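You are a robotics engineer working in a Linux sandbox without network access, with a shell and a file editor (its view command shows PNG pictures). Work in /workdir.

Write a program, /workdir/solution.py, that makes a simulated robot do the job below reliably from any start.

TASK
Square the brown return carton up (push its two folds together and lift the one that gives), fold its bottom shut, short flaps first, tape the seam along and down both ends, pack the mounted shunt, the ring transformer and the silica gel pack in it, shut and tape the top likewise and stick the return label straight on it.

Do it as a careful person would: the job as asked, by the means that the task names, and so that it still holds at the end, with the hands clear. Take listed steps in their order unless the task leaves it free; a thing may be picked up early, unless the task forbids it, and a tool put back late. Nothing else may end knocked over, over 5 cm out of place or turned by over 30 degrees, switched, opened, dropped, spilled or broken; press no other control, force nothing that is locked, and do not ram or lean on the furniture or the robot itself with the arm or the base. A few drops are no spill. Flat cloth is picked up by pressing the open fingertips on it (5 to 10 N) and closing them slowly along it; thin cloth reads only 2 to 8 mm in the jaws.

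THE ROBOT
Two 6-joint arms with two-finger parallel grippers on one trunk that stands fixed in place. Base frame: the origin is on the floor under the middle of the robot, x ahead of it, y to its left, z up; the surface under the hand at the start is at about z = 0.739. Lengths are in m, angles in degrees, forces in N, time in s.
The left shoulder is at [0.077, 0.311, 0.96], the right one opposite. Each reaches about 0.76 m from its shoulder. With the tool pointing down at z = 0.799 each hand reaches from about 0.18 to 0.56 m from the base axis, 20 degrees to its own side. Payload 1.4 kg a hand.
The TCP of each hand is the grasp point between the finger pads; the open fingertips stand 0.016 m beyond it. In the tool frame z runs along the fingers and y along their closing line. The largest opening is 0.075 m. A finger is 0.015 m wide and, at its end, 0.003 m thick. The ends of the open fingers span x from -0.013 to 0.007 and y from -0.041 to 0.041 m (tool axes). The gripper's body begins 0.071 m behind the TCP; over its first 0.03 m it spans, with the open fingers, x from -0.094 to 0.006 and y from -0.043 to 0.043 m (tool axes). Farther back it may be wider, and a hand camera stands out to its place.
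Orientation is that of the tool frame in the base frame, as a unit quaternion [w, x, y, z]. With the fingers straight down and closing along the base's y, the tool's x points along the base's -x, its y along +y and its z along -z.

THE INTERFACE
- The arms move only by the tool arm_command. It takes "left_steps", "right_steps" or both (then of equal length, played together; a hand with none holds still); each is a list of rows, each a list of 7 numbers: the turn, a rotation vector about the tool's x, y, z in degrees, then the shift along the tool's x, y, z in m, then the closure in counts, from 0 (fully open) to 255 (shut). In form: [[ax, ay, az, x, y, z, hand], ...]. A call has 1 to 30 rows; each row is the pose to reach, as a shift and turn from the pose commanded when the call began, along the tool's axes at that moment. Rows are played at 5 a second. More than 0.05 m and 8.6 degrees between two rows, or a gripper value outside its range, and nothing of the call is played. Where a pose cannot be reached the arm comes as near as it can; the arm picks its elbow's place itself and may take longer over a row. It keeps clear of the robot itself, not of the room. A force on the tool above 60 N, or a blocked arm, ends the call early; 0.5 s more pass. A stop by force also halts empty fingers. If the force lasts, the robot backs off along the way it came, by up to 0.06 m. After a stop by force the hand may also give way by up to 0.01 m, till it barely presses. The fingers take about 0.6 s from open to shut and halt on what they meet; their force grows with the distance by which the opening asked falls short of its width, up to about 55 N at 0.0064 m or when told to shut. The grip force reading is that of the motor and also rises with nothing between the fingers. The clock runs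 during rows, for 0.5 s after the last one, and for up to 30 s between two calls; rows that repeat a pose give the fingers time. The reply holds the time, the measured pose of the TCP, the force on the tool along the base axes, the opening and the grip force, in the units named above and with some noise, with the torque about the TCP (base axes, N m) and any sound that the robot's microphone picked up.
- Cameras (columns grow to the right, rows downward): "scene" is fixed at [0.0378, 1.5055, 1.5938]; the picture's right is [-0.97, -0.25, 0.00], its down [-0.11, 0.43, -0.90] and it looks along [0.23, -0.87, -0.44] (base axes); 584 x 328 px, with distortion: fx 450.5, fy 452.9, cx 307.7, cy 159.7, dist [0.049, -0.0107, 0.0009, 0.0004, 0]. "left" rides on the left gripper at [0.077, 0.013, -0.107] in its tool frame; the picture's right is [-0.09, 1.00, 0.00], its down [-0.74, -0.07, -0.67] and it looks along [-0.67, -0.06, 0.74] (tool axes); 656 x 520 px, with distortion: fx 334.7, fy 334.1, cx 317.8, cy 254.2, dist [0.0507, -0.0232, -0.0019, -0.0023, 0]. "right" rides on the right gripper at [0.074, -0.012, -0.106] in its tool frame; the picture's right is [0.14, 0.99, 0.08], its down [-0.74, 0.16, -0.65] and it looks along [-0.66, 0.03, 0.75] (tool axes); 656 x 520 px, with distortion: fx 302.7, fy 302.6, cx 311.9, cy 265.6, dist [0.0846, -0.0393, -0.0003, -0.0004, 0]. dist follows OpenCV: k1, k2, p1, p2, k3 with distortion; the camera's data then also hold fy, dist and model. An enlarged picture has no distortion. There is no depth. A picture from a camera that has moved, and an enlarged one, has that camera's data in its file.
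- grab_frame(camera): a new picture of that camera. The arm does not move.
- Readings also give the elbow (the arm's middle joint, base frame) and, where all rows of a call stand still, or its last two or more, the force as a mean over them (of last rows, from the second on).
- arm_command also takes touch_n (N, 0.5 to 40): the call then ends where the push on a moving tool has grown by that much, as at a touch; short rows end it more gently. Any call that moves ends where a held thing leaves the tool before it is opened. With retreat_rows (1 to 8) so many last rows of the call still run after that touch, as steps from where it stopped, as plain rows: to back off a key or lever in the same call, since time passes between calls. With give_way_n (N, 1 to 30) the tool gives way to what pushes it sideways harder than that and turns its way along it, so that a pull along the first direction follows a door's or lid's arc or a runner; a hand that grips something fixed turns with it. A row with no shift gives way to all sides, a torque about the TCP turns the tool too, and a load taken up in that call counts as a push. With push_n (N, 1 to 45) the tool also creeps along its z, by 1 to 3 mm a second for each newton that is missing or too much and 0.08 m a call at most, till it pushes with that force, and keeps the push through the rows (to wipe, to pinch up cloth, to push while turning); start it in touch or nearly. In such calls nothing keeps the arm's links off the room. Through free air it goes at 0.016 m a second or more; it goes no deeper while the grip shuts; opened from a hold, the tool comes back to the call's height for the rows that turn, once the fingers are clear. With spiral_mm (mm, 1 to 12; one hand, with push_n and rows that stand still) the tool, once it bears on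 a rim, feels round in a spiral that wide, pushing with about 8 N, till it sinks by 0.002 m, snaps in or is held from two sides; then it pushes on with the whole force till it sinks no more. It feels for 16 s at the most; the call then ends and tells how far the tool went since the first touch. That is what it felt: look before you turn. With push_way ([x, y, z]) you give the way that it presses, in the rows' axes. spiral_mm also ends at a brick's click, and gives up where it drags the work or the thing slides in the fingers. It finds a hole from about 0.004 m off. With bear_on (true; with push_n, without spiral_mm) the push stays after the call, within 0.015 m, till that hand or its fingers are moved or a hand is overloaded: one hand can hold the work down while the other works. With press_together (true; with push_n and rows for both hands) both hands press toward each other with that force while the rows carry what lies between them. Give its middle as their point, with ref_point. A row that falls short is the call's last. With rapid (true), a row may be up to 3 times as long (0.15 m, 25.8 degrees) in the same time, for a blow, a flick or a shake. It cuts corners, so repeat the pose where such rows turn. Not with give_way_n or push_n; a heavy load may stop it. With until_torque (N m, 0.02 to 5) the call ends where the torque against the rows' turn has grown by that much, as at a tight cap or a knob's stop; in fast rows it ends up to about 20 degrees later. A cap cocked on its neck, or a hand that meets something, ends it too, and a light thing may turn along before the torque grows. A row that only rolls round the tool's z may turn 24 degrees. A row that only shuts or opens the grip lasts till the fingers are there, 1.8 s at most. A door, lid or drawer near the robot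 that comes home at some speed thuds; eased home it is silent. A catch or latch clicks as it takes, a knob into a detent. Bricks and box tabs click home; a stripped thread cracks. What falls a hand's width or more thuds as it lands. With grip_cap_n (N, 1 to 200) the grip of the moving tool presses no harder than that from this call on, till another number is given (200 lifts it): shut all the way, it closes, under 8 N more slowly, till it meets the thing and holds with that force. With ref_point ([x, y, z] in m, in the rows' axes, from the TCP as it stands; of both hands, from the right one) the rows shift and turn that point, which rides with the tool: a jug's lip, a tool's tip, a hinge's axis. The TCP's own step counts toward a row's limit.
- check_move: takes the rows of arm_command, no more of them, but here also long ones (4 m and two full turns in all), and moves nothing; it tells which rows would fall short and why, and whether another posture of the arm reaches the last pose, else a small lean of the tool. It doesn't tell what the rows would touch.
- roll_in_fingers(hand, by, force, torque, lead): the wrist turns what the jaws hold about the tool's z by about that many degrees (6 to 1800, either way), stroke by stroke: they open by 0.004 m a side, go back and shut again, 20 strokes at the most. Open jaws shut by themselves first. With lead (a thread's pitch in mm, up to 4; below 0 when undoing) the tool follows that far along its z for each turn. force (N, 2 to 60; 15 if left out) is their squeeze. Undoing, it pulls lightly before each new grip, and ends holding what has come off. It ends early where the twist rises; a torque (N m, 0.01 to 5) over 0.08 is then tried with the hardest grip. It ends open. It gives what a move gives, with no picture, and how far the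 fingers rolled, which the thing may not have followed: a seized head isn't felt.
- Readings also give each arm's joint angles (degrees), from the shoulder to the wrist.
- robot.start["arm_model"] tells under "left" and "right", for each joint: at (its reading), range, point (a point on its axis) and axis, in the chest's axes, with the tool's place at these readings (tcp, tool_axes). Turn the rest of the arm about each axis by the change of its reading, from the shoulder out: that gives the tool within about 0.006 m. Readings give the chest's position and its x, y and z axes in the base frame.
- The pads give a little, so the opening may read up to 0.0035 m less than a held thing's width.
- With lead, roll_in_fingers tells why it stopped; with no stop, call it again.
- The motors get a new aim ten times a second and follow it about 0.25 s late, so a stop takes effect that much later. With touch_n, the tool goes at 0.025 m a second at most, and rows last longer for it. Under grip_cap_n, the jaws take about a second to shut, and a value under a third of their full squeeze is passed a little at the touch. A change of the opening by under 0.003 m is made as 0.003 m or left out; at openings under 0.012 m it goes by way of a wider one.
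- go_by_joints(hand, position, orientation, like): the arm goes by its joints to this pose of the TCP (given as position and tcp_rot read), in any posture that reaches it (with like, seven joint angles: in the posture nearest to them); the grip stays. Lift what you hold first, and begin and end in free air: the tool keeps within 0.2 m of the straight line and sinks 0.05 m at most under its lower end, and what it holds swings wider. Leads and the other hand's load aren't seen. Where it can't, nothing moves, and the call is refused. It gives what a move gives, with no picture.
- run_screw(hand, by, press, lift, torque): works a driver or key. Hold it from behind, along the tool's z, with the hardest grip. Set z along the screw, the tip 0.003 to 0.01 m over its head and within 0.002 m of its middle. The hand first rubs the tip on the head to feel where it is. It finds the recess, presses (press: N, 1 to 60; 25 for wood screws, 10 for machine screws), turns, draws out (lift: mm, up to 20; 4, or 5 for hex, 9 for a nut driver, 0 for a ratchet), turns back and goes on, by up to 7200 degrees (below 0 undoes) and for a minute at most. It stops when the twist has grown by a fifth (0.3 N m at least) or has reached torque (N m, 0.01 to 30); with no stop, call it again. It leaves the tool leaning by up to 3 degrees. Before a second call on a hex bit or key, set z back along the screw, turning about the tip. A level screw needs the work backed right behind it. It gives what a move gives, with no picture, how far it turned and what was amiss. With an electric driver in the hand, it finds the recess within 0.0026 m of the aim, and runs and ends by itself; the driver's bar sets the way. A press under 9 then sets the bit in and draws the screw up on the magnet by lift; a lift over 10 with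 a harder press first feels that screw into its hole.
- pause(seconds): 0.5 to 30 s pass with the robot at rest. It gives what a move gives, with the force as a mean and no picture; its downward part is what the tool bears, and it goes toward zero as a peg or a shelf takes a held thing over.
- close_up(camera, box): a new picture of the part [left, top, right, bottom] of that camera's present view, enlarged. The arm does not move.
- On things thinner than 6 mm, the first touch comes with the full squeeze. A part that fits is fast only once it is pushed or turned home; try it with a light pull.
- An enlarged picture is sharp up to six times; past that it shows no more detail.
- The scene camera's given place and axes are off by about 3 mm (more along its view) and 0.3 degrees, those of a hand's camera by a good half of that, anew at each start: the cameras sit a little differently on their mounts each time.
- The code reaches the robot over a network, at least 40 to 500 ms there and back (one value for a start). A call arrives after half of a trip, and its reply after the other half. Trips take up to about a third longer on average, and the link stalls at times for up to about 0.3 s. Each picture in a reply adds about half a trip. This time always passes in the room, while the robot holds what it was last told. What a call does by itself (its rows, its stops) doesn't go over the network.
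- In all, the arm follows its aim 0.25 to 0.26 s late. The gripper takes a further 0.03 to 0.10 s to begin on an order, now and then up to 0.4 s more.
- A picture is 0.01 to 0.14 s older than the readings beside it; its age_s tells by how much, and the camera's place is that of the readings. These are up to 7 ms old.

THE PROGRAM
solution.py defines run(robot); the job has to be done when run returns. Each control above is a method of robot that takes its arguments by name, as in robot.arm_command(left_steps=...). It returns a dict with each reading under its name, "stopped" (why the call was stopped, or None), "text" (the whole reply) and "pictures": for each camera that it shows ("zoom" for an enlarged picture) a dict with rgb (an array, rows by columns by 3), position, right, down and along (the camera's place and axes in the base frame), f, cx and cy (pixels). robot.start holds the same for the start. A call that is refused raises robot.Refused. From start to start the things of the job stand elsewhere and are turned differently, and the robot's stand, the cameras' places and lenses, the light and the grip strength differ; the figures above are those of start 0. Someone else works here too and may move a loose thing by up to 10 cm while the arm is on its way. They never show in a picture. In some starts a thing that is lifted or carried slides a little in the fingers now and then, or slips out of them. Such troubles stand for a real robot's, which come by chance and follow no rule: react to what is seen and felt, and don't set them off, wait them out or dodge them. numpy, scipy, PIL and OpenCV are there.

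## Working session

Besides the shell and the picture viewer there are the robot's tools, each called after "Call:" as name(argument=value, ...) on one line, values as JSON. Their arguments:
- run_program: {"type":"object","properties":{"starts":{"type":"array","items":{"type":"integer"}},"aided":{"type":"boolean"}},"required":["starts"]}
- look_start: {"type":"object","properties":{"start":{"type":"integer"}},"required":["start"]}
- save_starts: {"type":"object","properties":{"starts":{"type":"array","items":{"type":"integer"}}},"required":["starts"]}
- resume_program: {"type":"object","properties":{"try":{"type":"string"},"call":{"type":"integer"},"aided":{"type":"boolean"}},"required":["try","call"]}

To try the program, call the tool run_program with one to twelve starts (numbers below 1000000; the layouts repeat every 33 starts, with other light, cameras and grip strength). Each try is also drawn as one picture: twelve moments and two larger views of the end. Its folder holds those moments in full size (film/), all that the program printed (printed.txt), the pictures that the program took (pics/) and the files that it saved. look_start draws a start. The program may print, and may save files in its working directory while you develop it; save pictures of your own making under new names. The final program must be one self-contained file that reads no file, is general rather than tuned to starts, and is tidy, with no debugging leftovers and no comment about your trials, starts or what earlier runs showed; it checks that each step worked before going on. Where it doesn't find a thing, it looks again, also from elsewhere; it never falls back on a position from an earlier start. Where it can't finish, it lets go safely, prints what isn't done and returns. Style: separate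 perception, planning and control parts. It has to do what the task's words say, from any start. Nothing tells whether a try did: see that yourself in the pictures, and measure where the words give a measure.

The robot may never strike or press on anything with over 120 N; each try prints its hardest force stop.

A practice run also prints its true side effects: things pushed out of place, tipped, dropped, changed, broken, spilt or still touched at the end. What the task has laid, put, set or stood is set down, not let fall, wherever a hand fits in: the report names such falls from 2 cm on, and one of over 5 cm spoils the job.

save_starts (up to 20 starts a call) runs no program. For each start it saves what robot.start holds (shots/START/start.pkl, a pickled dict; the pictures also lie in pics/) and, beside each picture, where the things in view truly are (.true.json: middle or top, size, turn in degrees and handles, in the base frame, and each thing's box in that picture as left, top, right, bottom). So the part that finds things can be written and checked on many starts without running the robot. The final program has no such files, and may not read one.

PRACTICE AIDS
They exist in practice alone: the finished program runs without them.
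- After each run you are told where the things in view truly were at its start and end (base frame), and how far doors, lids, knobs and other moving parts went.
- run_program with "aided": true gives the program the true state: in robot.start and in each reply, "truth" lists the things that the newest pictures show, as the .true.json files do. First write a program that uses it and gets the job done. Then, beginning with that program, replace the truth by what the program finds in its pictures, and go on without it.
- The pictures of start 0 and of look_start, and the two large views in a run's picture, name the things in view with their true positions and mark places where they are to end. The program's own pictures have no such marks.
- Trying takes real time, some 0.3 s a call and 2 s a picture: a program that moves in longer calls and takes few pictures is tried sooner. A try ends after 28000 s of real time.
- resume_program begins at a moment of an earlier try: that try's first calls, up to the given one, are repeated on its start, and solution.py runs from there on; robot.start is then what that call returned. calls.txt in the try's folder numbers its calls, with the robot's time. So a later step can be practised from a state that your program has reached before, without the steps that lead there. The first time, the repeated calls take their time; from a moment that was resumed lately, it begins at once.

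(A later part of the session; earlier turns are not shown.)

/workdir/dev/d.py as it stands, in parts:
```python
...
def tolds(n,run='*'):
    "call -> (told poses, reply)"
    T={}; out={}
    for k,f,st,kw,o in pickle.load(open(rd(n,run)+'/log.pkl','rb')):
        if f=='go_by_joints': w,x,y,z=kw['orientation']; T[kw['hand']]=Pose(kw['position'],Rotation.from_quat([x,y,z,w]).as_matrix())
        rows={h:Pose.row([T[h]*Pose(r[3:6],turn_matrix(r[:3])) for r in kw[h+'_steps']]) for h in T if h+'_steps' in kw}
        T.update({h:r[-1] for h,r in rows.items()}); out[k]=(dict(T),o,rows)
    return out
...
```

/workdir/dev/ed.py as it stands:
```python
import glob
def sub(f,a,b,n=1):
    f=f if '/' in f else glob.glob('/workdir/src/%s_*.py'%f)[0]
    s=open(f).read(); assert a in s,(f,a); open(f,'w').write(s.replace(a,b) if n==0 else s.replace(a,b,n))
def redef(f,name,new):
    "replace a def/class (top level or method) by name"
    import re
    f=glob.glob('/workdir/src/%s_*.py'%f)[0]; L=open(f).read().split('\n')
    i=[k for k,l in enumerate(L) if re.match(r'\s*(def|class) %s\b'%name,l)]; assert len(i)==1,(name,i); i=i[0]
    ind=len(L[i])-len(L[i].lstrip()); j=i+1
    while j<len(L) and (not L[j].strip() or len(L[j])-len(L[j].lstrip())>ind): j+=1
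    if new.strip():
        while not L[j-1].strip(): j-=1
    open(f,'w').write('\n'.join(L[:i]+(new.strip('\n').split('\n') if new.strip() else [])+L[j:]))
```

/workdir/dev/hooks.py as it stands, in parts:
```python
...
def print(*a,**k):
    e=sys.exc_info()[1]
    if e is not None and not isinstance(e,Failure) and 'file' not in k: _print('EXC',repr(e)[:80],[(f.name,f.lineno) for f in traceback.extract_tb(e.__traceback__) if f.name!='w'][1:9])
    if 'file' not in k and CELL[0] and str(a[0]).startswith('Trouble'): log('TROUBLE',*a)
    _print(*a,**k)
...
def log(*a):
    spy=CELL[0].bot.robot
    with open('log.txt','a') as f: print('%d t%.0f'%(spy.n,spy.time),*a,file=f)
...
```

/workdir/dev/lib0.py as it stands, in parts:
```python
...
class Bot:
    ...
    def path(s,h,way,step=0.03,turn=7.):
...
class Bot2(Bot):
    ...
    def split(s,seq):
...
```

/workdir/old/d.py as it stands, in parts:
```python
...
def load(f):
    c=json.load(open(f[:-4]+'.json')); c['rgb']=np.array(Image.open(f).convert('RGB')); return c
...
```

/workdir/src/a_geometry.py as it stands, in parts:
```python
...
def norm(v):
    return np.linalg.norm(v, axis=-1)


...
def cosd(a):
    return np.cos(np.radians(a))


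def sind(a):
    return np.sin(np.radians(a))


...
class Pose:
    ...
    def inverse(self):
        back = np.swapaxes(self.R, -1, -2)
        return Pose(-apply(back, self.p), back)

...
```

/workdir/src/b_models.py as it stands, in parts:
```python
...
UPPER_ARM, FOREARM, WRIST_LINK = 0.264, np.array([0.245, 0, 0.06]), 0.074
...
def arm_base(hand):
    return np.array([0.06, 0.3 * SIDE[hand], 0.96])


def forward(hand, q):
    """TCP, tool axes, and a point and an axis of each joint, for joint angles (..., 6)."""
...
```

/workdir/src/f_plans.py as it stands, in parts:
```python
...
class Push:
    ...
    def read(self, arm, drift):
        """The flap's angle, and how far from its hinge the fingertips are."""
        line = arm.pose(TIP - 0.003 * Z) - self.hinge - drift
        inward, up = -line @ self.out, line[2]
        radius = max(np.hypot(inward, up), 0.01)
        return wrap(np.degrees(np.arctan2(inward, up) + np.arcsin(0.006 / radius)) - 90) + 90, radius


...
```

```bash
cd /workdir; sed -n '/^class Control/,/def look/p' src/g_control.py; sed -n '/^class Space/,/^class Step/p' src/e_planning.py
```

```text
class Control:
    """Moves the arms and takes pictures."""

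    def __init__(self, robot):
        self.robot, self.calibration = robot, Calibration(robot.start)
        self.arms = {h: Arm(h, self.calibration.arms[h], robot.start) for h in HANDS}
        self.hues, self.sounds = {}, ''

    def __getitem__(self, hand):
        return self.arms[hand]

    def _take(self, reply):
        for arm in self.arms.values():
            arm.read(reply)
        self.sounds += str(reply.get('heard', ''))
        return reply

    def _rows(self, asked, grips):
        """Tool poses for these joint angles, with more rows put in where a step would be too long."""
        rows, last = {h: [] for h in asked}, {h: self[h].told for h in asked}
        poses = {h: [Pose(p, R) for p, R in zip(*forward(h, q)[:2])] for h, q in asked.items()}
        for k in range(len(next(iter(asked.values())))):
            parts = 1 + int(max(max(norm(poses[h][k].p - last[h].p) / 0.048, last[h].angle_to(poses[h][k]) / 8.3)
                                for h in asked))
            for h in asked:
                rows[h] += [(last[h].towards(poses[h][k], (j + 1) / parts), grips[h][k], k) for j in range(parts)]
                last[h] = poses[h][k]
        return rows

    def _play(self, plans, hold=1):
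        """Play rows of (joint angles, closures, forces) for one or both hands."""
        asked, springs, grips = {}, {}, {}
        for h, (q, grip, force) in plans.items():
            asked[h], springs[h] = self[h].lead(q, force)
            grips[h] = grip
        rows = {h: r + r[-1:] * hold for h, r in self._rows(asked, grips).items()}
        for first in range(0, len(next(iter(rows.values()))), 30):
            part = {h: r[first:first + 30] for h, r in rows.items()}
            steps = {h + '_steps': [[*map(float, turn_vector(self[h].told.R.T @ pose.R)),
                                     *map(float, self[h].told.local(pose.p)), int(grip)] for pose, grip, _ in r]
                     for h, r in part.items()}
            before = {h: arm.reading for h, arm in self.arms.items()}
            reply = self._take(self.robot.arm_command(**steps))
            short = re.search(r'(\w+) hand out of reach\D*(\d+)', reply['text'])
            for h, r in part.items():
                arm, last = self[h], r[int(short.group(2)) - 1 if short else -1]
                arm.told, arm.grip, k = self._stop_place(arm, r, reply) if reply['stopped'] else last
                arm.aim, arm.force, arm.spring = plans[h][0][k], plans[h][2][k], springs[h][k]
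            if reply['stopped']:
                for h, arm in self.arms.items():
                    arm.halt(arm.told if h in part else before[h])
                raise Failure('a move was stopped: ' + reply['stopped'])
            if short:
                arm = self[short.group(1)]
                arm.adrift, arm.shortfalls = True, arm.shortfalls + [arm.aim]
                raise Failure('the %s arm fell short' % arm.hand)

    @staticmethod
    def _stop_place(arm, rows, reply):
        """After a stop the robot keeps the point of the rows' line that is nearest to where the tool is."""
        found = re.search(r'row (\d+)', reply['stopped'])
        played = rows[:int(found.group(1))] if found else rows
        if 'the measured one' in reply['stopped']:
            return (read_pose(reply, arm.hand), *played[-1][1:])
        at, options = read_pose(reply, arm.hand).p, []
        for before, (pose, grip, k) in zip([arm.told] + [row[0] for row in played], played):
            line = pose.p - before.p
            share = np.clip((at - before.p) @ line / (line @ line + 1e-12), 0, 1)
            options.append((before.towards(pose, share), grip, k))
        return min(options[::-1], key=lambda option: norm(option[0].p - at))

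    def move(self, ways, pace=0.015, hold=1):
        """Move in straight lines, `pace` metres a row. `ways` gives each hand equally many poses or steps."""
        ways = {h: [s if isinstance(s, Step) else Step(s) for s in way] for h, way in ways.items()}
        counts = []
        for h, way in ways.items():
            poses = [self[h].goal] + [s.pose for s in way]
            forces = list(itertools.accumulate([s.force for s in way], lambda a, b: a if b is None else b,
                                               initial=self[h].force))
            counts.append([max(norm(b.p - a.p) / pace, a.angle_to(b) / min(6, 300 * pace),
                               norm(np.subtract(g, f)) / 2, 1)
                           for a, b, f, g in zip(poses, poses[1:], forces, forces[1:])])
        counts = np.ceil(np.max(counts, 0) - 1e-6).astype(int)
        self._play({h: self[h].sample(way, counts) for h, way in ways.items()}, hold)

    def go(self, hand, *way, **options):
        self.move({hand: way}, **options)

    def settle(self, hand, pose=None, within=0.0015, tries=3):
        """Go to a pose in free air and correct what is left."""
        pose = pose or self[hand].goal
        for _ in range(tries):
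            if norm(self[hand].pose.p - pose.p) < within and norm(self[hand].goal.p - pose.p) < within:
                break
            self.go(hand, pose, pace=0.006)

    def weigh(self, hand):
        """Correct the weight of what a hand has lifted by how far the arm sags."""
        arm = self[hand]
        per_newton = arm.model.tool(arm.q + arm.twist(arm.q, Z, arm.middle)).p[2] - arm.pose.p[2]
        sag = arm.goal.p[2] - arm.pose.p[2]
        if sag > 0.005:
            arm.weight += min(sag / per_newton, 8)
            self.go(hand, arm.goal)

    def follow(self, hand, way):
        """Go along a way given by joint angles."""
        rows = []
        for a, b in zip(way, way[1:]):
            line = forward(hand, np.linspace(a, b, 9))
            length = norm(np.diff(line[0], axis=0)).sum()
            count = int(max(length / 0.036, norm(b - a) / 7.5)) + 1
            rows += list(np.linspace(a, b, count + 1)[1:])
        before = rows[-2] if len(rows) > 1 else way[0]
        rows[-1:] = [before + share * (rows[-1] - before) for share in (0.55, 0.87, 1)]
        arm = self[hand]
        arm.bearing = False
        self.anchor(hand)
        self._play({hand: (np.array(rows), [arm.grip] * len(rows), np.tile(arm.force, (len(rows), 1)))})
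        arm.adrift |= norm(arm.pose.p - arm.goal.p) > 0.015
        self.anchor(hand)

    def anchor(self, hand):
        """Make the commanded pose exactly known again, in free air. Where the robot refuses, it is left for later."""
        arm = self[hand]
        if arm.adrift:
            x, y, z, w = (float(c) for c in Rotation.from_matrix(arm.told.R).as_quat())
            with contextlib.suppress(self.robot.Refused):
                self._take(self.robot.go_by_joints(hand=hand, position=arm.told.p.tolist(), orientation=[w, x, y, z]))
                arm.adrift = False

    def grip(self, hand, value, squeeze=200):
        """Set the closure, and the most newtons that the fingers may press with. Gives their opening."""
        arm = self[hand]
        if (value, squeeze) != (arm.grip, arm.squeeze):
            options = {} if squeeze == arm.squeeze else {'grip_cap_n': squeeze}
            arm.grip, arm.squeeze = value, squeeze
            reply = self._take(self.robot.arm_command(**{hand + '_steps': [[0.0] * 6 + [int(value)]] * 3}, **options))
            if 'out of reach' in reply['text']:
                arm.halt(read_pose(reply, hand))
            before = np.inf
            while squeeze < SLOW_SQUEEZE and arm.opening < before - 0.0005:
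                before = arm.opening
                self.pause()
        return arm.opening

    def pause(self, seconds=0.5):
        self._take(self.robot.pause(seconds=seconds))

    def look(self, hand):
class Space:
    """What one arm, with what it holds, has to keep clear of."""

    def __init__(self, model, tool_balls, obstacles, other_balls):
        self.model, self.tool_balls = model, tool_balls
        self.obstacles, self.other_balls = obstacles + ROBOT_BODY, other_balls

    def clearance(self, q):
        centres, radii = arm_balls(self.model, np.atleast_2d(q), self.tool_balls)
        gap = (self.obstacles.distance(centres) - radii).min(1)
        if self.other_balls is not None:
            others, other_radii = self.other_balls
            square = (centres ** 2).sum(2)[..., None] + (others ** 2).sum(1) - 2 * centres @ others.T
            gap = np.minimum(gap, (np.sqrt(np.maximum(square, 0)) - radii[:, None] - other_radii).min((1, 2)) - 0.01)
        return gap

    def find_way(self, start, goal, margin):
        """Joint angles along a free way: straight if that is free, else by two growing trees."""
        ends = np.array([start, goal])
        end_gaps = np.minimum(self.clearance(ends) - 0.003, margin)

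        def free(a, b):
            q = np.linspace(a, b, int(np.abs(b - a).max() / 2.5) + 2)
            from_ends = np.abs(q[:, None] - ends).max(2)
            needed = np.minimum((end_gaps + 0.0012 * np.maximum(from_ends - 2, 0)).min(1), margin)
            return np.all(self.clearance(q) >= needed)

        if free(start, goal):
            return [start, goal]
        rng = np.random.default_rng(0)
        low = np.maximum(ends.min(0) - [30, 50, 50, 50, 40, 40], JOINT_LOW + [3, 3, 15, 3, 12, 3])
        high = np.minimum(ends.max(0) + [30, 20, 30, 50, 40, 40], JOINT_HIGH - [3, 3, 12, 3, 12, 3])
        trees = [[[start]], [[goal]]]
        for k in range(700):
            grown, other = trees[k % 2], trees[1 - k % 2]
            target = rng.uniform(low, high)
            branch = min(grown, key=lambda b: norm(b[-1] - target))
            node = branch[-1] + (target - branch[-1]) * min(1, rng.uniform(10, 60) / norm(target - branch[-1]))
            if not free(branch[-1], node):
                continue
            grown.append(branch + [node])
            meeting = min(other, key=lambda b: norm(b[-1] - node))
            if free(node, meeting[-1]):
                way = grown[-1] + meeting[::-1]
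                return shorten(way if k % 2 == 0 else way[::-1], free, rng)
        if margin > 0.01:
            return self.find_way(start, goal, margin - 0.008)
        raise Failure('no free way for the %s arm' % self.model.hand)


def shorten(way, free, rng):
    for _ in range(30):
        if len(way) < 3:
            break
        i, j = sorted(rng.choice(len(way) - 1, 2, replace=False))
        a, b = (way[k] + rng.choice([rng.uniform(), end]) * (way[k + 1] - way[k]) for k, end in ((i, 0), (j, 1)))
        if free(a, b):
            way = way[:i + 1] + [a, b] + way[j + 1:]
            way = [q for k, q in enumerate(way) if k == 0 or norm(q - way[k - 1]) > 1e-6]
    return way


def varied_postures(postures, start, count, spares):
    """Some of these postures that differ most, in a handy order, and a few more to spare."""
    chosen, tour = [np.argmin(norm(postures - start))], [start]
    while len(chosen) < count + spares:
        chosen.append(np.argmax(norm((postures[:, None] - postures[chosen]) * [2, 1.5, 1.5, 1, 1, .6]).min(1)))
    first = chosen[:count]
    while first:
        tour.append(postures[first.pop(np.argmin(norm(postures[first] - tour[-1])))])
    return tour[1:] + list(postures[chosen[count:]])


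class Step:
```

```bash
cd /workdir; sed -n 1,75p src/b_models.py; grep -n "^CARD\|^LENGTH\|FLAP =\|HALF_HEIGHT =" src/*.py; sed -n '/^def plan_short_flap/,/^LONG_FLAP/p' src/f_plans.py; grep -n "0.045" src/*.py | cut -c1-170
```

```text
# ======================================================================== models of the arms and of the carton

JOINT_LOW = np.array([-148, -88, 16, -88, 2, -118.0])
JOINT_HIGH = np.array([173, 118, 175, 88, 178, 118.0])
JOINT_STIFFNESS = np.array([80, 80, 80, 10, 10, 10.0])
UPPER_ARM, FOREARM, WRIST_LINK = 0.264, np.array([0.245, 0, 0.06]), 0.074
WRIST_TO_TCP = np.array([0.044, 0, 0.1663])
FULL_OPENING = 0.075
TIP = np.array([-0.0015, 0, 0.016])


def arm_base(hand):
    return np.array([0.06, 0.3 * SIDE[hand], 0.96])


def forward(hand, q):
    """TCP, tool axes, and a point and an axis of each joint, for joint angles (..., 6)."""
    s, q = SIDE[hand], np.asarray(q, float)
    R1 = rot(Z, -s * q[..., 0])
    shoulder = arm_base(hand) + 0.02 * R1[..., 0]
    R2 = R1 @ rot(Y, q[..., 1])
    elbow = shoulder + UPPER_ARM * R2[..., 2]
    R3 = R2 @ rot(Y, q[..., 2] - 90)
    wrist = elbow + R3 @ FOREARM
    R4 = R3 @ rot(Y, q[..., 3])
    centre = wrist + WRIST_LINK * R4[..., 0]
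    R = R4 @ rot(Z, s * (q[..., 4] - 90)) @ rot(X, -s * q[..., 5]) @ rot(Y, 90.0)
    points = np.stack([shoulder - 0.02 * R1[..., 0], shoulder, elbow, wrist, centre, centre], -2)
    axes = np.stack([-s * R1[..., 2], R1[..., 1], R1[..., 1], R1[..., 1], s * R4[..., 2], -s * R[..., 2]], -2)
    return centre + R @ WRIST_TO_TCP, R, points, axes


def inverse(hand, p, R):
    """Joint angles for tool poses; a pose out of reach gets an elbow angle below its range."""
    s, z = SIDE[hand], R[..., 2]
    w = p - R @ WRIST_TO_TCP - arm_base(hand)
    a = np.arctan2(w[..., 1], w[..., 0])
    out = np.stack([np.cos(a), np.sin(a), 0 * a], -1)
    across = np.cross(Z, out)
    yaw = np.arcsin(np.clip((z * across).sum(-1), -1, 1))
    pitch = wrap(np.arctan2(-z[..., 2], (z * out).sum(-1)) - 1, 2 * np.pi) + 1
    link = np.cos(pitch)[..., None] * out - np.sin(pitch)[..., None] * Z
    w = w - WRIST_LINK * link
    r, h = (w * out).sum(-1) - 0.02, w[..., 2]
    l1, l2, d = UPPER_ARM, norm(FOREARM), np.hypot(r, h)
    shoulder = np.degrees(np.arctan2(r, h) - np.arccos(np.clip((l1 * l1 + d * d - l2 * l2) / (2 * l1 * d), -1, 1)))
    elbow = 180 - np.degrees(np.arccos(np.clip((l1 * l1 + l2 * l2 - d * d) / (2 * l1 * l2), -1, 1))
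                             - np.arctan2(FOREARM[2], FOREARM[0]))
    level = np.cross(across, link)
    roll = np.arctan2((np.cross(level, R[..., 0]) * z).sum(-1), (level * R[..., 0]).sum(-1))
    return np.stack([-s * np.degrees(a), shoulder, elbow - 500 * np.maximum(0, d - l1 - l2),
                     np.degrees(pitch) - shoulder - elbow + 90, 90 + s * np.degrees(yaw), -s * np.degrees(roll)], -1)


def joint_margin(q):
    """Degrees left to the nearest end of a joint's useful range."""
    return np.minimum(q - JOINT_LOW - [0, 0, 12, 0, 6, 0], JOINT_HIGH - [0, 0, 10, 0, 6, 0] - q).min(-1)


class ArmModel:
    """Where the tool and its camera truly are for given readings.

    The parameters are joint zeros (6), shift (3) and tilt (2) of the arm's base, the wrist's sag (1),
    and shift (3) and turn (3) of the camera on its bracket."""

    SPREAD = np.array([1, 1, 1, 2, 2.5, 3, .007, .005, .005, .25, .25, .35, .002, .002, .003, .2, .2, .2])
    MEAN = 0.4 * np.eye(18)[11]

    def __init__(self, hand, mount):
        self.hand, self.mount, self.x = hand, mount, self.MEAN.copy()

    def _errors(self, q):
        pitch = q[..., 1] + q[..., 2] + q[..., 3] - 90
        return self.x[:6] + (self.x[11] * cosd(pitch) * (0.76 + 0.48 * sind(q[..., 4])))[..., None] * np.eye(6)[3]

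src/b_models.py:144:LENGTH, WIDTH, FLAP, CARD = 0.22, 0.15, 0.076, 0.004
src/b_models.py:145:HALF_HEIGHT = (0.0556, 0.0517)
def plan_short_flap(cell, side):
    """The hand that folds a short flap, its push, and the other hand's pinch on the near long flap."""
    carton = cell.carton
    hand, near = 'left' if carton.outward(side)[1] > 0 else 'right', carton.side(-X, (0, 2))
    spread = 0.03 * carton.outward(near) * (carton.upper_flaps()[4 - side] < 70)
    push = Push(carton.squared(near), side, 160, 0.045, spread, 0.03 + 0.11 * abs(cosd(carton.opening)))
    pinch, lean, along, others = flap_pinches(carton.folded([near], -1), near, SIDE[hand] * np.array([.05, .07, .085]))
    options = {hand: push.options(cell, hand), OTHER[hand]: Options(
        cell.bot[OTHER[hand]], Pose.row([pinch + 0.045 * Z] + [pinch] * 6), cell.room('carton'), others,
        np.abs(SIDE[hand] * lean - 45) / 60 - 10 * np.abs(along), 0.04, push.counterforces(), bare=0)}
    ranks = best_pair(options)
    push.choose(options[hand].index[ranks[hand]])
    return hand, push, options[OTHER[hand]].ways[ranks[OTHER[hand]]]


LONG_FLAP_OPENINGS = {'left': 0, 'right': FULL_OPENING}
src/d_finding.py:210:    x, y = grid(np.arange(-0.12, 0.07, 0.002), np.arange(-0.026, 0.045, 0.003))
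src/f_plans.py:298:        options = Options(cell.bot[hand], Pose.row([tool[0] - 0.045 * inward] + tool + [tool[-1] + 0.045 * Z]),
src/f_plans.py:328:        ways = Pose.row([pinch + 0.045 * Z, pinch] + [m * pinch + 0.02 * Z for m in motions]
src/f_plans.py:329:                        + [motions[-1] * pinch + z * Z for z in (0, 0.045)])
src/f_plans.py:348:    ways = Pose.row([poses[0] + 0.045 * Z, *poses, poses[-1] + 0.045 * away])
src/f_plans.py:415:    push = Push(carton.squared(near), side, 160, 0.045, spread, 0.03 + 0.11 * abs(cosd(carton.opening)))
src/f_plans.py:418:        cell.bot[OTHER[hand]], Pose.row([pinch + 0.045 * Z] + [pinch] * 6), cell.room('carton'), others,
src/f_plans.py:572:    for height in (0.02, 0.045, 0.075, 0.11, 0.15, 0.21):
src/f_plans.py:596:        self.way_in = np.outer(0.045 - 0.022 * sind(first), label.pose.R[:, 1])
```

```bash
cd /workdir; cat > /tmp/e.py <<'EOF'
exec(open('/workdir/dev/ed.py').read())
sub('b','''def joint_margin(q):''','''def wrist_radius(q):
    """How far the wrist stands out from the first joint's axis. Close to that axis the arm would swing round."""
    slope = q[..., 1] + q[..., 2] - 90
    return (0.02 + UPPER_ARM * sind(q[..., 1]) + FOREARM[0] * cosd(slope) + FOREARM[2] * sind(slope)
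            + WRIST_LINK * cosd(slope + q[..., 3]))


def joint_margin(q):''')
sub('f','poses[-1] + 0.045 * away]','poses[-1] + 0.06 * away]')
EOF
python3 /tmp/e.py; cat > dev/trad.py <<'EOF'
exec(open('/workdir/dev/d.py').read())
import collections
q=np.array([20,-20,80,30,70,10.]); print(wrist_radius(q),norm((forward('left',q)[2][4]-arm_base('left'))[:2]))
low=collections.defaultdict(list)
for d in sorted(glob.glob('/workdir/runs/'+sys.argv[1])):
    if not os.path.exists(d+'/log.pkl'): continue
    n=int(d.split('start')[1]); T=tolds(n,d.split('/')[-1][:3]); L={l[0]:l[2] for l in pickle.load(open(d+'/log.pkl','rb'))}
    for k,(told,o,rows) in T.items():
        for h,r in rows.items():
            R=wrist_radius(inverse(h,r.p,r.R))
            if R.min()<.1: low['/'.join([s for s in L[k] if s not in('_play','move','go','<lambda>','follow','take_posture')][-2:])+(' end' if R[-1]<R.min()+.005 else ' start' if R[0]<R.min()+.005 else ' mid')].append(round(R.min()*1e3))
for k,v in sorted(low.items(),key=lambda x:min(x[1])): print(k,len(v),sorted(v)[:8])
EOF
python3 dev/trad.py '08[67]_*'
```

```text
0.18588290608921093 0.18588290608939226
put/travel mid 5 [0, 2, 2, 9, 24]
put/travel start 1 [12]
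<module>/let_go end 1 [59]
<module>/let_go start 1 [76]
```

```bash
cd /workdir && wc -l src/*.py && grep -n "wrist_radius" -r src dev | head
```

```text
   190 src/a_geometry.py
   290 src/b_models.py
   271 src/c_vision.py
   378 src/d_finding.py
   143 src/e_planning.py
   648 src/f_plans.py
   261 src/g_control.py
   265 src/h_workcell.py
   193 src/i_handling.py
   422 src/j_carton.py
   148 src/k_job.py
  3209 total
src/b_models.py:55:def wrist_radius(q):
dev/trad.py:3:q=np.array([20,-20,80,30,70,10.]); print(wrist_radius(q),norm((forward('left',q)[2][4]-arm_base('left'))[:2]))
dev/trad.py:10:            R=wrist_radius(inverse(h,r.p,r.R))
```

```bash
cd /workdir && cat src/e_planning.py
```

```text
# ======================================================================== planning: clearance and ways

ROBOT_BODY = (Boxes.between([-.1, -.5, .825], [.163, .5, .895]) + Boxes.between([-.2, -.07, 0], [.03, .07, 1.8])
              + Boxes.between([.02, .25, .89], [.11, .35, .98]) + Boxes.between([.02, -.35, .89], [.11, -.25, .98]))


class Space:
    """What one arm, with what it holds, has to keep clear of."""

    def __init__(self, model, tool_balls, obstacles, other_balls):
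        self.model, self.tool_balls = model, tool_balls
        self.obstacles, self.other_balls = obstacles + ROBOT_BODY, other_balls

    def clearance(self, q):
        centres, radii = arm_balls(self.model, np.atleast_2d(q), self.tool_balls)
        gap = (self.obstacles.distance(centres) - radii).min(1)
        if self.other_balls is not None:
            others, other_radii = self.other_balls
            square = (centres ** 2).sum(2)[..., None] + (others ** 2).sum(1) - 2 * centres @ others.T
            gap = np.minimum(gap, (np.sqrt(np.maximum(square, 0)) - radii[:, None] - other_radii).min((1, 2)) - 0.01)
        return gap

    def find_way(self, start, goal, margin):
        """Joint angles along a free way: straight if that is free, else by two growing trees."""
        ends = np.array([start, goal])
        end_gaps = np.minimum(self.clearance(ends) - 0.003, margin)

        def free(a, b):
            q = np.linspace(a, b, int(np.abs(b - a).max() / 2.5) + 2)
            from_ends = np.abs(q[:, None] - ends).max(2)
            needed = np.minimum((end_gaps + 0.0012 * np.maximum(from_ends - 2, 0)).min(1), margin)
            return np.all(self.clearance(q) >= needed)

        if free(start, goal):
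            return [start, goal]
        rng = np.random.default_rng(0)
        low = np.maximum(ends.min(0) - [30, 50, 50, 50, 40, 40], JOINT_LOW + [3, 3, 15, 3, 12, 3])
        high = np.minimum(ends.max(0) + [30, 20, 30, 50, 40, 40], JOINT_HIGH - [3, 3, 12, 3, 12, 3])
        trees = [[[start]], [[goal]]]
        for k in range(700):
            grown, other = trees[k % 2], trees[1 - k % 2]
            target = rng.uniform(low, high)
            branch = min(grown, key=lambda b: norm(b[-1] - target))
            node = branch[-1] + (target - branch[-1]) * min(1, rng.uniform(10, 60) / norm(target - branch[-1]))
            if not free(branch[-1], node):
                continue
            grown.append(branch + [node])
            meeting = min(other, key=lambda b: norm(b[-1] - node))
            if free(node, meeting[-1]):
                way = grown[-1] + meeting[::-1]
                return shorten(way if k % 2 == 0 else way[::-1], free, rng)
        if margin > 0.01:
            return self.find_way(start, goal, margin - 0.008)
        raise Failure('no free way for the %s arm' % self.model.hand)


def shorten(way, free, rng):
    for _ in range(30):
        if len(way) < 3:
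            break
        i, j = sorted(rng.choice(len(way) - 1, 2, replace=False))
        a, b = (way[k] + rng.choice([rng.uniform(), end]) * (way[k + 1] - way[k]) for k, end in ((i, 0), (j, 1)))
        if free(a, b):
            way = way[:i + 1] + [a, b] + way[j + 1:]
            way = [q for k, q in enumerate(way) if k == 0 or norm(q - way[k - 1]) > 1e-6]
    return way


def varied_postures(postures, start, count, spares):
    """Some of these postures that differ most, in a handy order, and a few more to spare."""
    chosen, tour = [np.argmin(norm(postures - start))], [start]
    while len(chosen) < count + spares:
        chosen.append(np.argmax(norm((postures[:, None] - postures[chosen]) * [2, 1.5, 1.5, 1, 1, .6]).min(1)))
    first = chosen[:count]
    while first:
        tour.append(postures[first.pop(np.argmin(norm(postures[first] - tour[-1])))])
    return tour[1:] + list(postures[chosen[count:]])


class Step:
    """A tool pose to reach, with the closure and the force that the tool is to exert there (None: as before)."""

    def __init__(self, pose, grip=None, force=None):
        self.pose, self.grip, self.force = pose, grip, force


def ball_gaps(a, b):
    """Least distance between two sets of balls, for any leading indices."""
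    square = (a[0] ** 2).sum(-1)[..., None] + (b[0] ** 2).sum(-1)[..., None, :] - 2 * a[0] @ np.swapaxes(b[0], -1, -2)
    return (np.sqrt(np.maximum(square, 0)) - a[1][:, None] - b[1]).min((-1, -2))


def merit(value, enough):
    """Up to 1 for a margin that is large enough, and far below 0 for one that is used up."""
    return np.minimum(value / enough, 1) + 3 * np.minimum(value / enough - 0.2, 0)


class Options:
    """The best of many ways (n x m poses) that one hand could take.

    The whole arm keeps clear of `room`. All of it but the last `bare` metres of the fingers keeps clear of `work`,
    which is given once or for each of the m stages. `forces` are those that the tool is to exert at the stages.
    Postures near those at which the arm has fallen short count against a way.
    `index`, `score` and `ways` list the best ones; `scores` rates all, with minus infinity for those that won't do."""

    def __init__(self, arm, ways, room, work=Boxes(), cost=0.0, opening=0.0, forces=np.zeros(3),
                 bare=0.035, keep=50, least=0):
        q = arm.model.joints(ways)
        asked = q + arm.twist(q, np.asarray(forces), arm.point) + arm.twist(q, arm.weight * Z, arm.middle)
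        jump = np.abs(np.diff(q, axis=1, prepend=q[:, :1])).max(2)
        margin = np.min([joint_margin(q), joint_margin(asked), 75 - jump], (0, 2))
        repeats = sum(ramp(np.abs(q - posture).max(2).min(1), 20, 8) for posture in arm.shortfalls)
        score = merit(margin, 15) - cost - 2 * repeats
        best = np.argsort(-score)[:max(1, min(15 * keep, (margin > 0).sum()))]
        tool = np.vstack([gripper_balls(opening), arm.load_balls])
        centres, radii = arm_balls(arm.model, q[best], tool)
        counted = np.ones(len(radii), bool)
        counted[:len(tool)] = tool[:, 2] < TIP[2] - bare
        counted[len(tool) - len(arm.load_balls):len(tool)] = bare == 0
        stages = [work] * q.shape[1] if isinstance(work, Boxes) else work
        work_gap = np.min([(w.distance(centres[:, k, counted]) - radii[counted]).min(1)
                           for k, w in enumerate(stages)], 0)
        told, told_radii = arm_balls(arm.model.as_read(), asked[best], gripper_balls(opening))
        room_gap = np.minimum(((room + ROBOT_BODY).distance(centres) - radii).min((1, 2)),
                              (ROBOT_BODY.distance(told) - told_radii).min((1, 2)) - 0.005)
        score = score[best] + 2 * merit(room_gap, 0.025) + 2 * merit(work_gap, 0.012)
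        self.scores = np.full(len(q), -np.inf)
        self.scores[best] = np.where((margin[best] > least) & (np.minimum(room_gap, work_gap) > -0.002), score, -np.inf)
        kept = np.argsort(-score)[:keep]
        self.index, self.score, self.ways = best[kept], score[kept], ways[best[kept]]
        self.margins = np.column_stack([margin[self.index], 1e3 * room_gap[kept], 1e3 * work_gap[kept]])
        self.true, self.told = (centres[kept], radii), (told[kept], told_radii)

    def beside(self, other, enough):
        """The best pair of ways for both hands: its score and its rank among the options of each hand."""
        gaps = np.array([np.minimum(ball_gaps((self.true[0][k], self.true[1]), other.true),
                                    ball_gaps((self.told[0][k], self.told[1]), other.told) - 0.01).min(1)
                         for k in range(len(self.index))])
        score = self.score[:, None] + other.score + 2 * merit(gaps, enough)
        i, j = np.unravel_index(score.argmax(), score.shape)
        return score[i, j], i, j
```

```bash
cd /workdir && sed -n 1,120p src/b_models.py
```

```text
# ======================================================================== models of the arms and of the carton

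JOINT_LOW = np.array([-148, -88, 16, -88, 2, -118.0])
JOINT_HIGH = np.array([173, 118, 175, 88, 178, 118.0])
JOINT_STIFFNESS = np.array([80, 80, 80, 10, 10, 10.0])
UPPER_ARM, FOREARM, WRIST_LINK = 0.264, np.array([0.245, 0, 0.06]), 0.074
WRIST_TO_TCP = np.array([0.044, 0, 0.1663])
FULL_OPENING = 0.075
TIP = np.array([-0.0015, 0, 0.016])


def arm_base(hand):
    return np.array([0.06, 0.3 * SIDE[hand], 0.96])


def forward(hand, q):
    """TCP, tool axes, and a point and an axis of each joint, for joint angles (..., 6)."""
    s, q = SIDE[hand], np.asarray(q, float)
    R1 = rot(Z, -s * q[..., 0])
    shoulder = arm_base(hand) + 0.02 * R1[..., 0]
    R2 = R1 @ rot(Y, q[..., 1])
    elbow = shoulder + UPPER_ARM * R2[..., 2]
    R3 = R2 @ rot(Y, q[..., 2] - 90)
    wrist = elbow + R3 @ FOREARM
    R4 = R3 @ rot(Y, q[..., 3])
    centre = wrist + WRIST_LINK * R4[..., 0]
    R = R4 @ rot(Z, s * (q[..., 4] - 90)) @ rot(X, -s * q[..., 5]) @ rot(Y, 90.0)
    points = np.stack([shoulder - 0.02 * R1[..., 0], shoulder, elbow, wrist, centre, centre], -2)
    axes = np.stack([-s * R1[..., 2], R1[..., 1], R1[..., 1], R1[..., 1], s * R4[..., 2], -s * R[..., 2]], -2)
    return centre + R @ WRIST_TO_TCP, R, points, axes


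def inverse(hand, p, R):
    """Joint angles for tool poses; a pose out of reach gets an elbow angle below its range."""
    s, z = SIDE[hand], R[..., 2]
    w = p - R @ WRIST_TO_TCP - arm_base(hand)
    a = np.arctan2(w[..., 1], w[..., 0])
    out = np.stack([np.cos(a), np.sin(a), 0 * a], -1)
    across = np.cross(Z, out)
    yaw = np.arcsin(np.clip((z * across).sum(-1), -1, 1))
    pitch = wrap(np.arctan2(-z[..., 2], (z * out).sum(-1)) - 1, 2 * np.pi) + 1
    link = np.cos(pitch)[..., None] * out - np.sin(pitch)[..., None] * Z
    w = w - WRIST_LINK * link
    r, h = (w * out).sum(-1) - 0.02, w[..., 2]
    l1, l2, d = UPPER_ARM, norm(FOREARM), np.hypot(r, h)
    shoulder = np.degrees(np.arctan2(r, h) - np.arccos(np.clip((l1 * l1 + d * d - l2 * l2) / (2 * l1 * d), -1, 1)))
    elbow = 180 - np.degrees(np.arccos(np.clip((l1 * l1 + l2 * l2 - d * d) / (2 * l1 * l2), -1, 1))
                             - np.arctan2(FOREARM[2], FOREARM[0]))
    level = np.cross(across, link)
    roll = np.arctan2((np.cross(level, R[..., 0]) * z).sum(-1), (level * R[..., 0]).sum(-1))
    return np.stack([-s * np.degrees(a), shoulder, elbow - 500 * np.maximum(0, d - l1 - l2),
                     np.degrees(pitch) - shoulder - elbow + 90, 90 + s * np.degrees(yaw), -s * np.degrees(roll)], -1)


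def wrist_radius(q):
    """How far the wrist stands out from the first joint's axis. Close to that axis the arm would swing round."""
    slope = q[..., 1] + q[..., 2] - 90
    return (0.02 + UPPER_ARM * sind(q[..., 1]) + FOREARM[0] * cosd(slope) + FOREARM[2] * sind(slope)
            + WRIST_LINK * cosd(slope + q[..., 3]))


def joint_margin(q):
    """Degrees left to the nearest end of a joint's useful range."""
    return np.minimum(q - JOINT_LOW - [0, 0, 12, 0, 6, 0], JOINT_HIGH - [0, 0, 10, 0, 6, 0] - q).min(-1)


class ArmModel:
    """Where the tool and its camera truly are for given readings.

    The parameters are joint zeros (6), shift (3) and tilt (2) of the arm's base, the wrist's sag (1),
    and shift (3) and turn (3) of the camera on its bracket."""

    SPREAD = np.array([1, 1, 1, 2, 2.5, 3, .007, .005, .005, .25, .25, .35, .002, .002, .003, .2, .2, .2])
    MEAN = 0.4 * np.eye(18)[11]

    def __init__(self, hand, mount):
        self.hand, self.mount, self.x = hand, mount, self.MEAN.copy()

    def _errors(self, q):
        pitch = q[..., 1] + q[..., 2] + q[..., 3] - 90
        return self.x[:6] + (self.x[11] * cosd(pitch) * (0.76 + 0.48 * sind(q[..., 4])))[..., None] * np.eye(6)[3]

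    def _base(self):
        base = arm_base(self.hand)
        return Pose().turned(turn_matrix([*self.x[9:11], 0]), base) + self.x[6:9]

    def chain(self, q):
        base = self._base()
        p, R, points, axes = forward(self.hand, q + self._errors(q))
        return base(p), base.R @ R, base(points), axes @ base.R.T

    def tool(self, q):
        return Pose(*self.chain(q)[:2])

    def as_read(self):
        """The arm as the robot itself takes it to be."""
        model = ArmModel(self.hand, self.mount)
        model.x = 0 * self.x
        return model

    def camera_mount(self):
        return self.mount * Pose(self.x[12:15], turn_matrix(self.x[15:18]))

    def joints(self, poses):
        """Readings at which the tool truly has these poses."""
        read = self._base().inverse() * (poses if isinstance(poses, Pose) else Pose.row(poses))
        q = inverse(self.hand, read.p, read.R)
        return q - self._errors(q)


FINGER_HULL = np.array([[.006, 0, .016], [-.009, 0, .016], [.006, .003, .016], [-.009, .003, .016], [.006, .012, -.02],
                        [-.04, .012, -.02], [-.055, 0, -.035], [.006, .026, -.052], [-.098, .026, -.054],
                        [-.098, 0, -.054], [.006, 0, -.07], [.006, .026, -.07], [-.098, 0, -.07], [-.098, .026, -.07]])
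FINGER_BALLS = np.array([[.002, .0015, .013, .003], [-.005, .0015, .013, .003], [.001, .003, .002, .005],
                         [-.015, .003, .002, .005], [-.001, .005, -.014, .007], [-.018, .005, -.014, .007],
                         [-.031, .004, -.016, .006], [-.004, .009, -.035, .011], [-.025, .009, -.035, .011],
                         [-.046, .007, -.037, .009], [-.007, .013, -.058, .014], [-.033, .013, -.058, .014],
                         [-.058, .013, -.058, .014], [-.084, .011, -.062, .013]])
BODY_BALLS = np.array([[x, y, -.079, .014] for x in (-.007, -.032, -.057, -.082) for y in (-.032, 0, .032)]
                      + [[-.044, 0, -z, .033] for z in (.11, .14, .17)]
```

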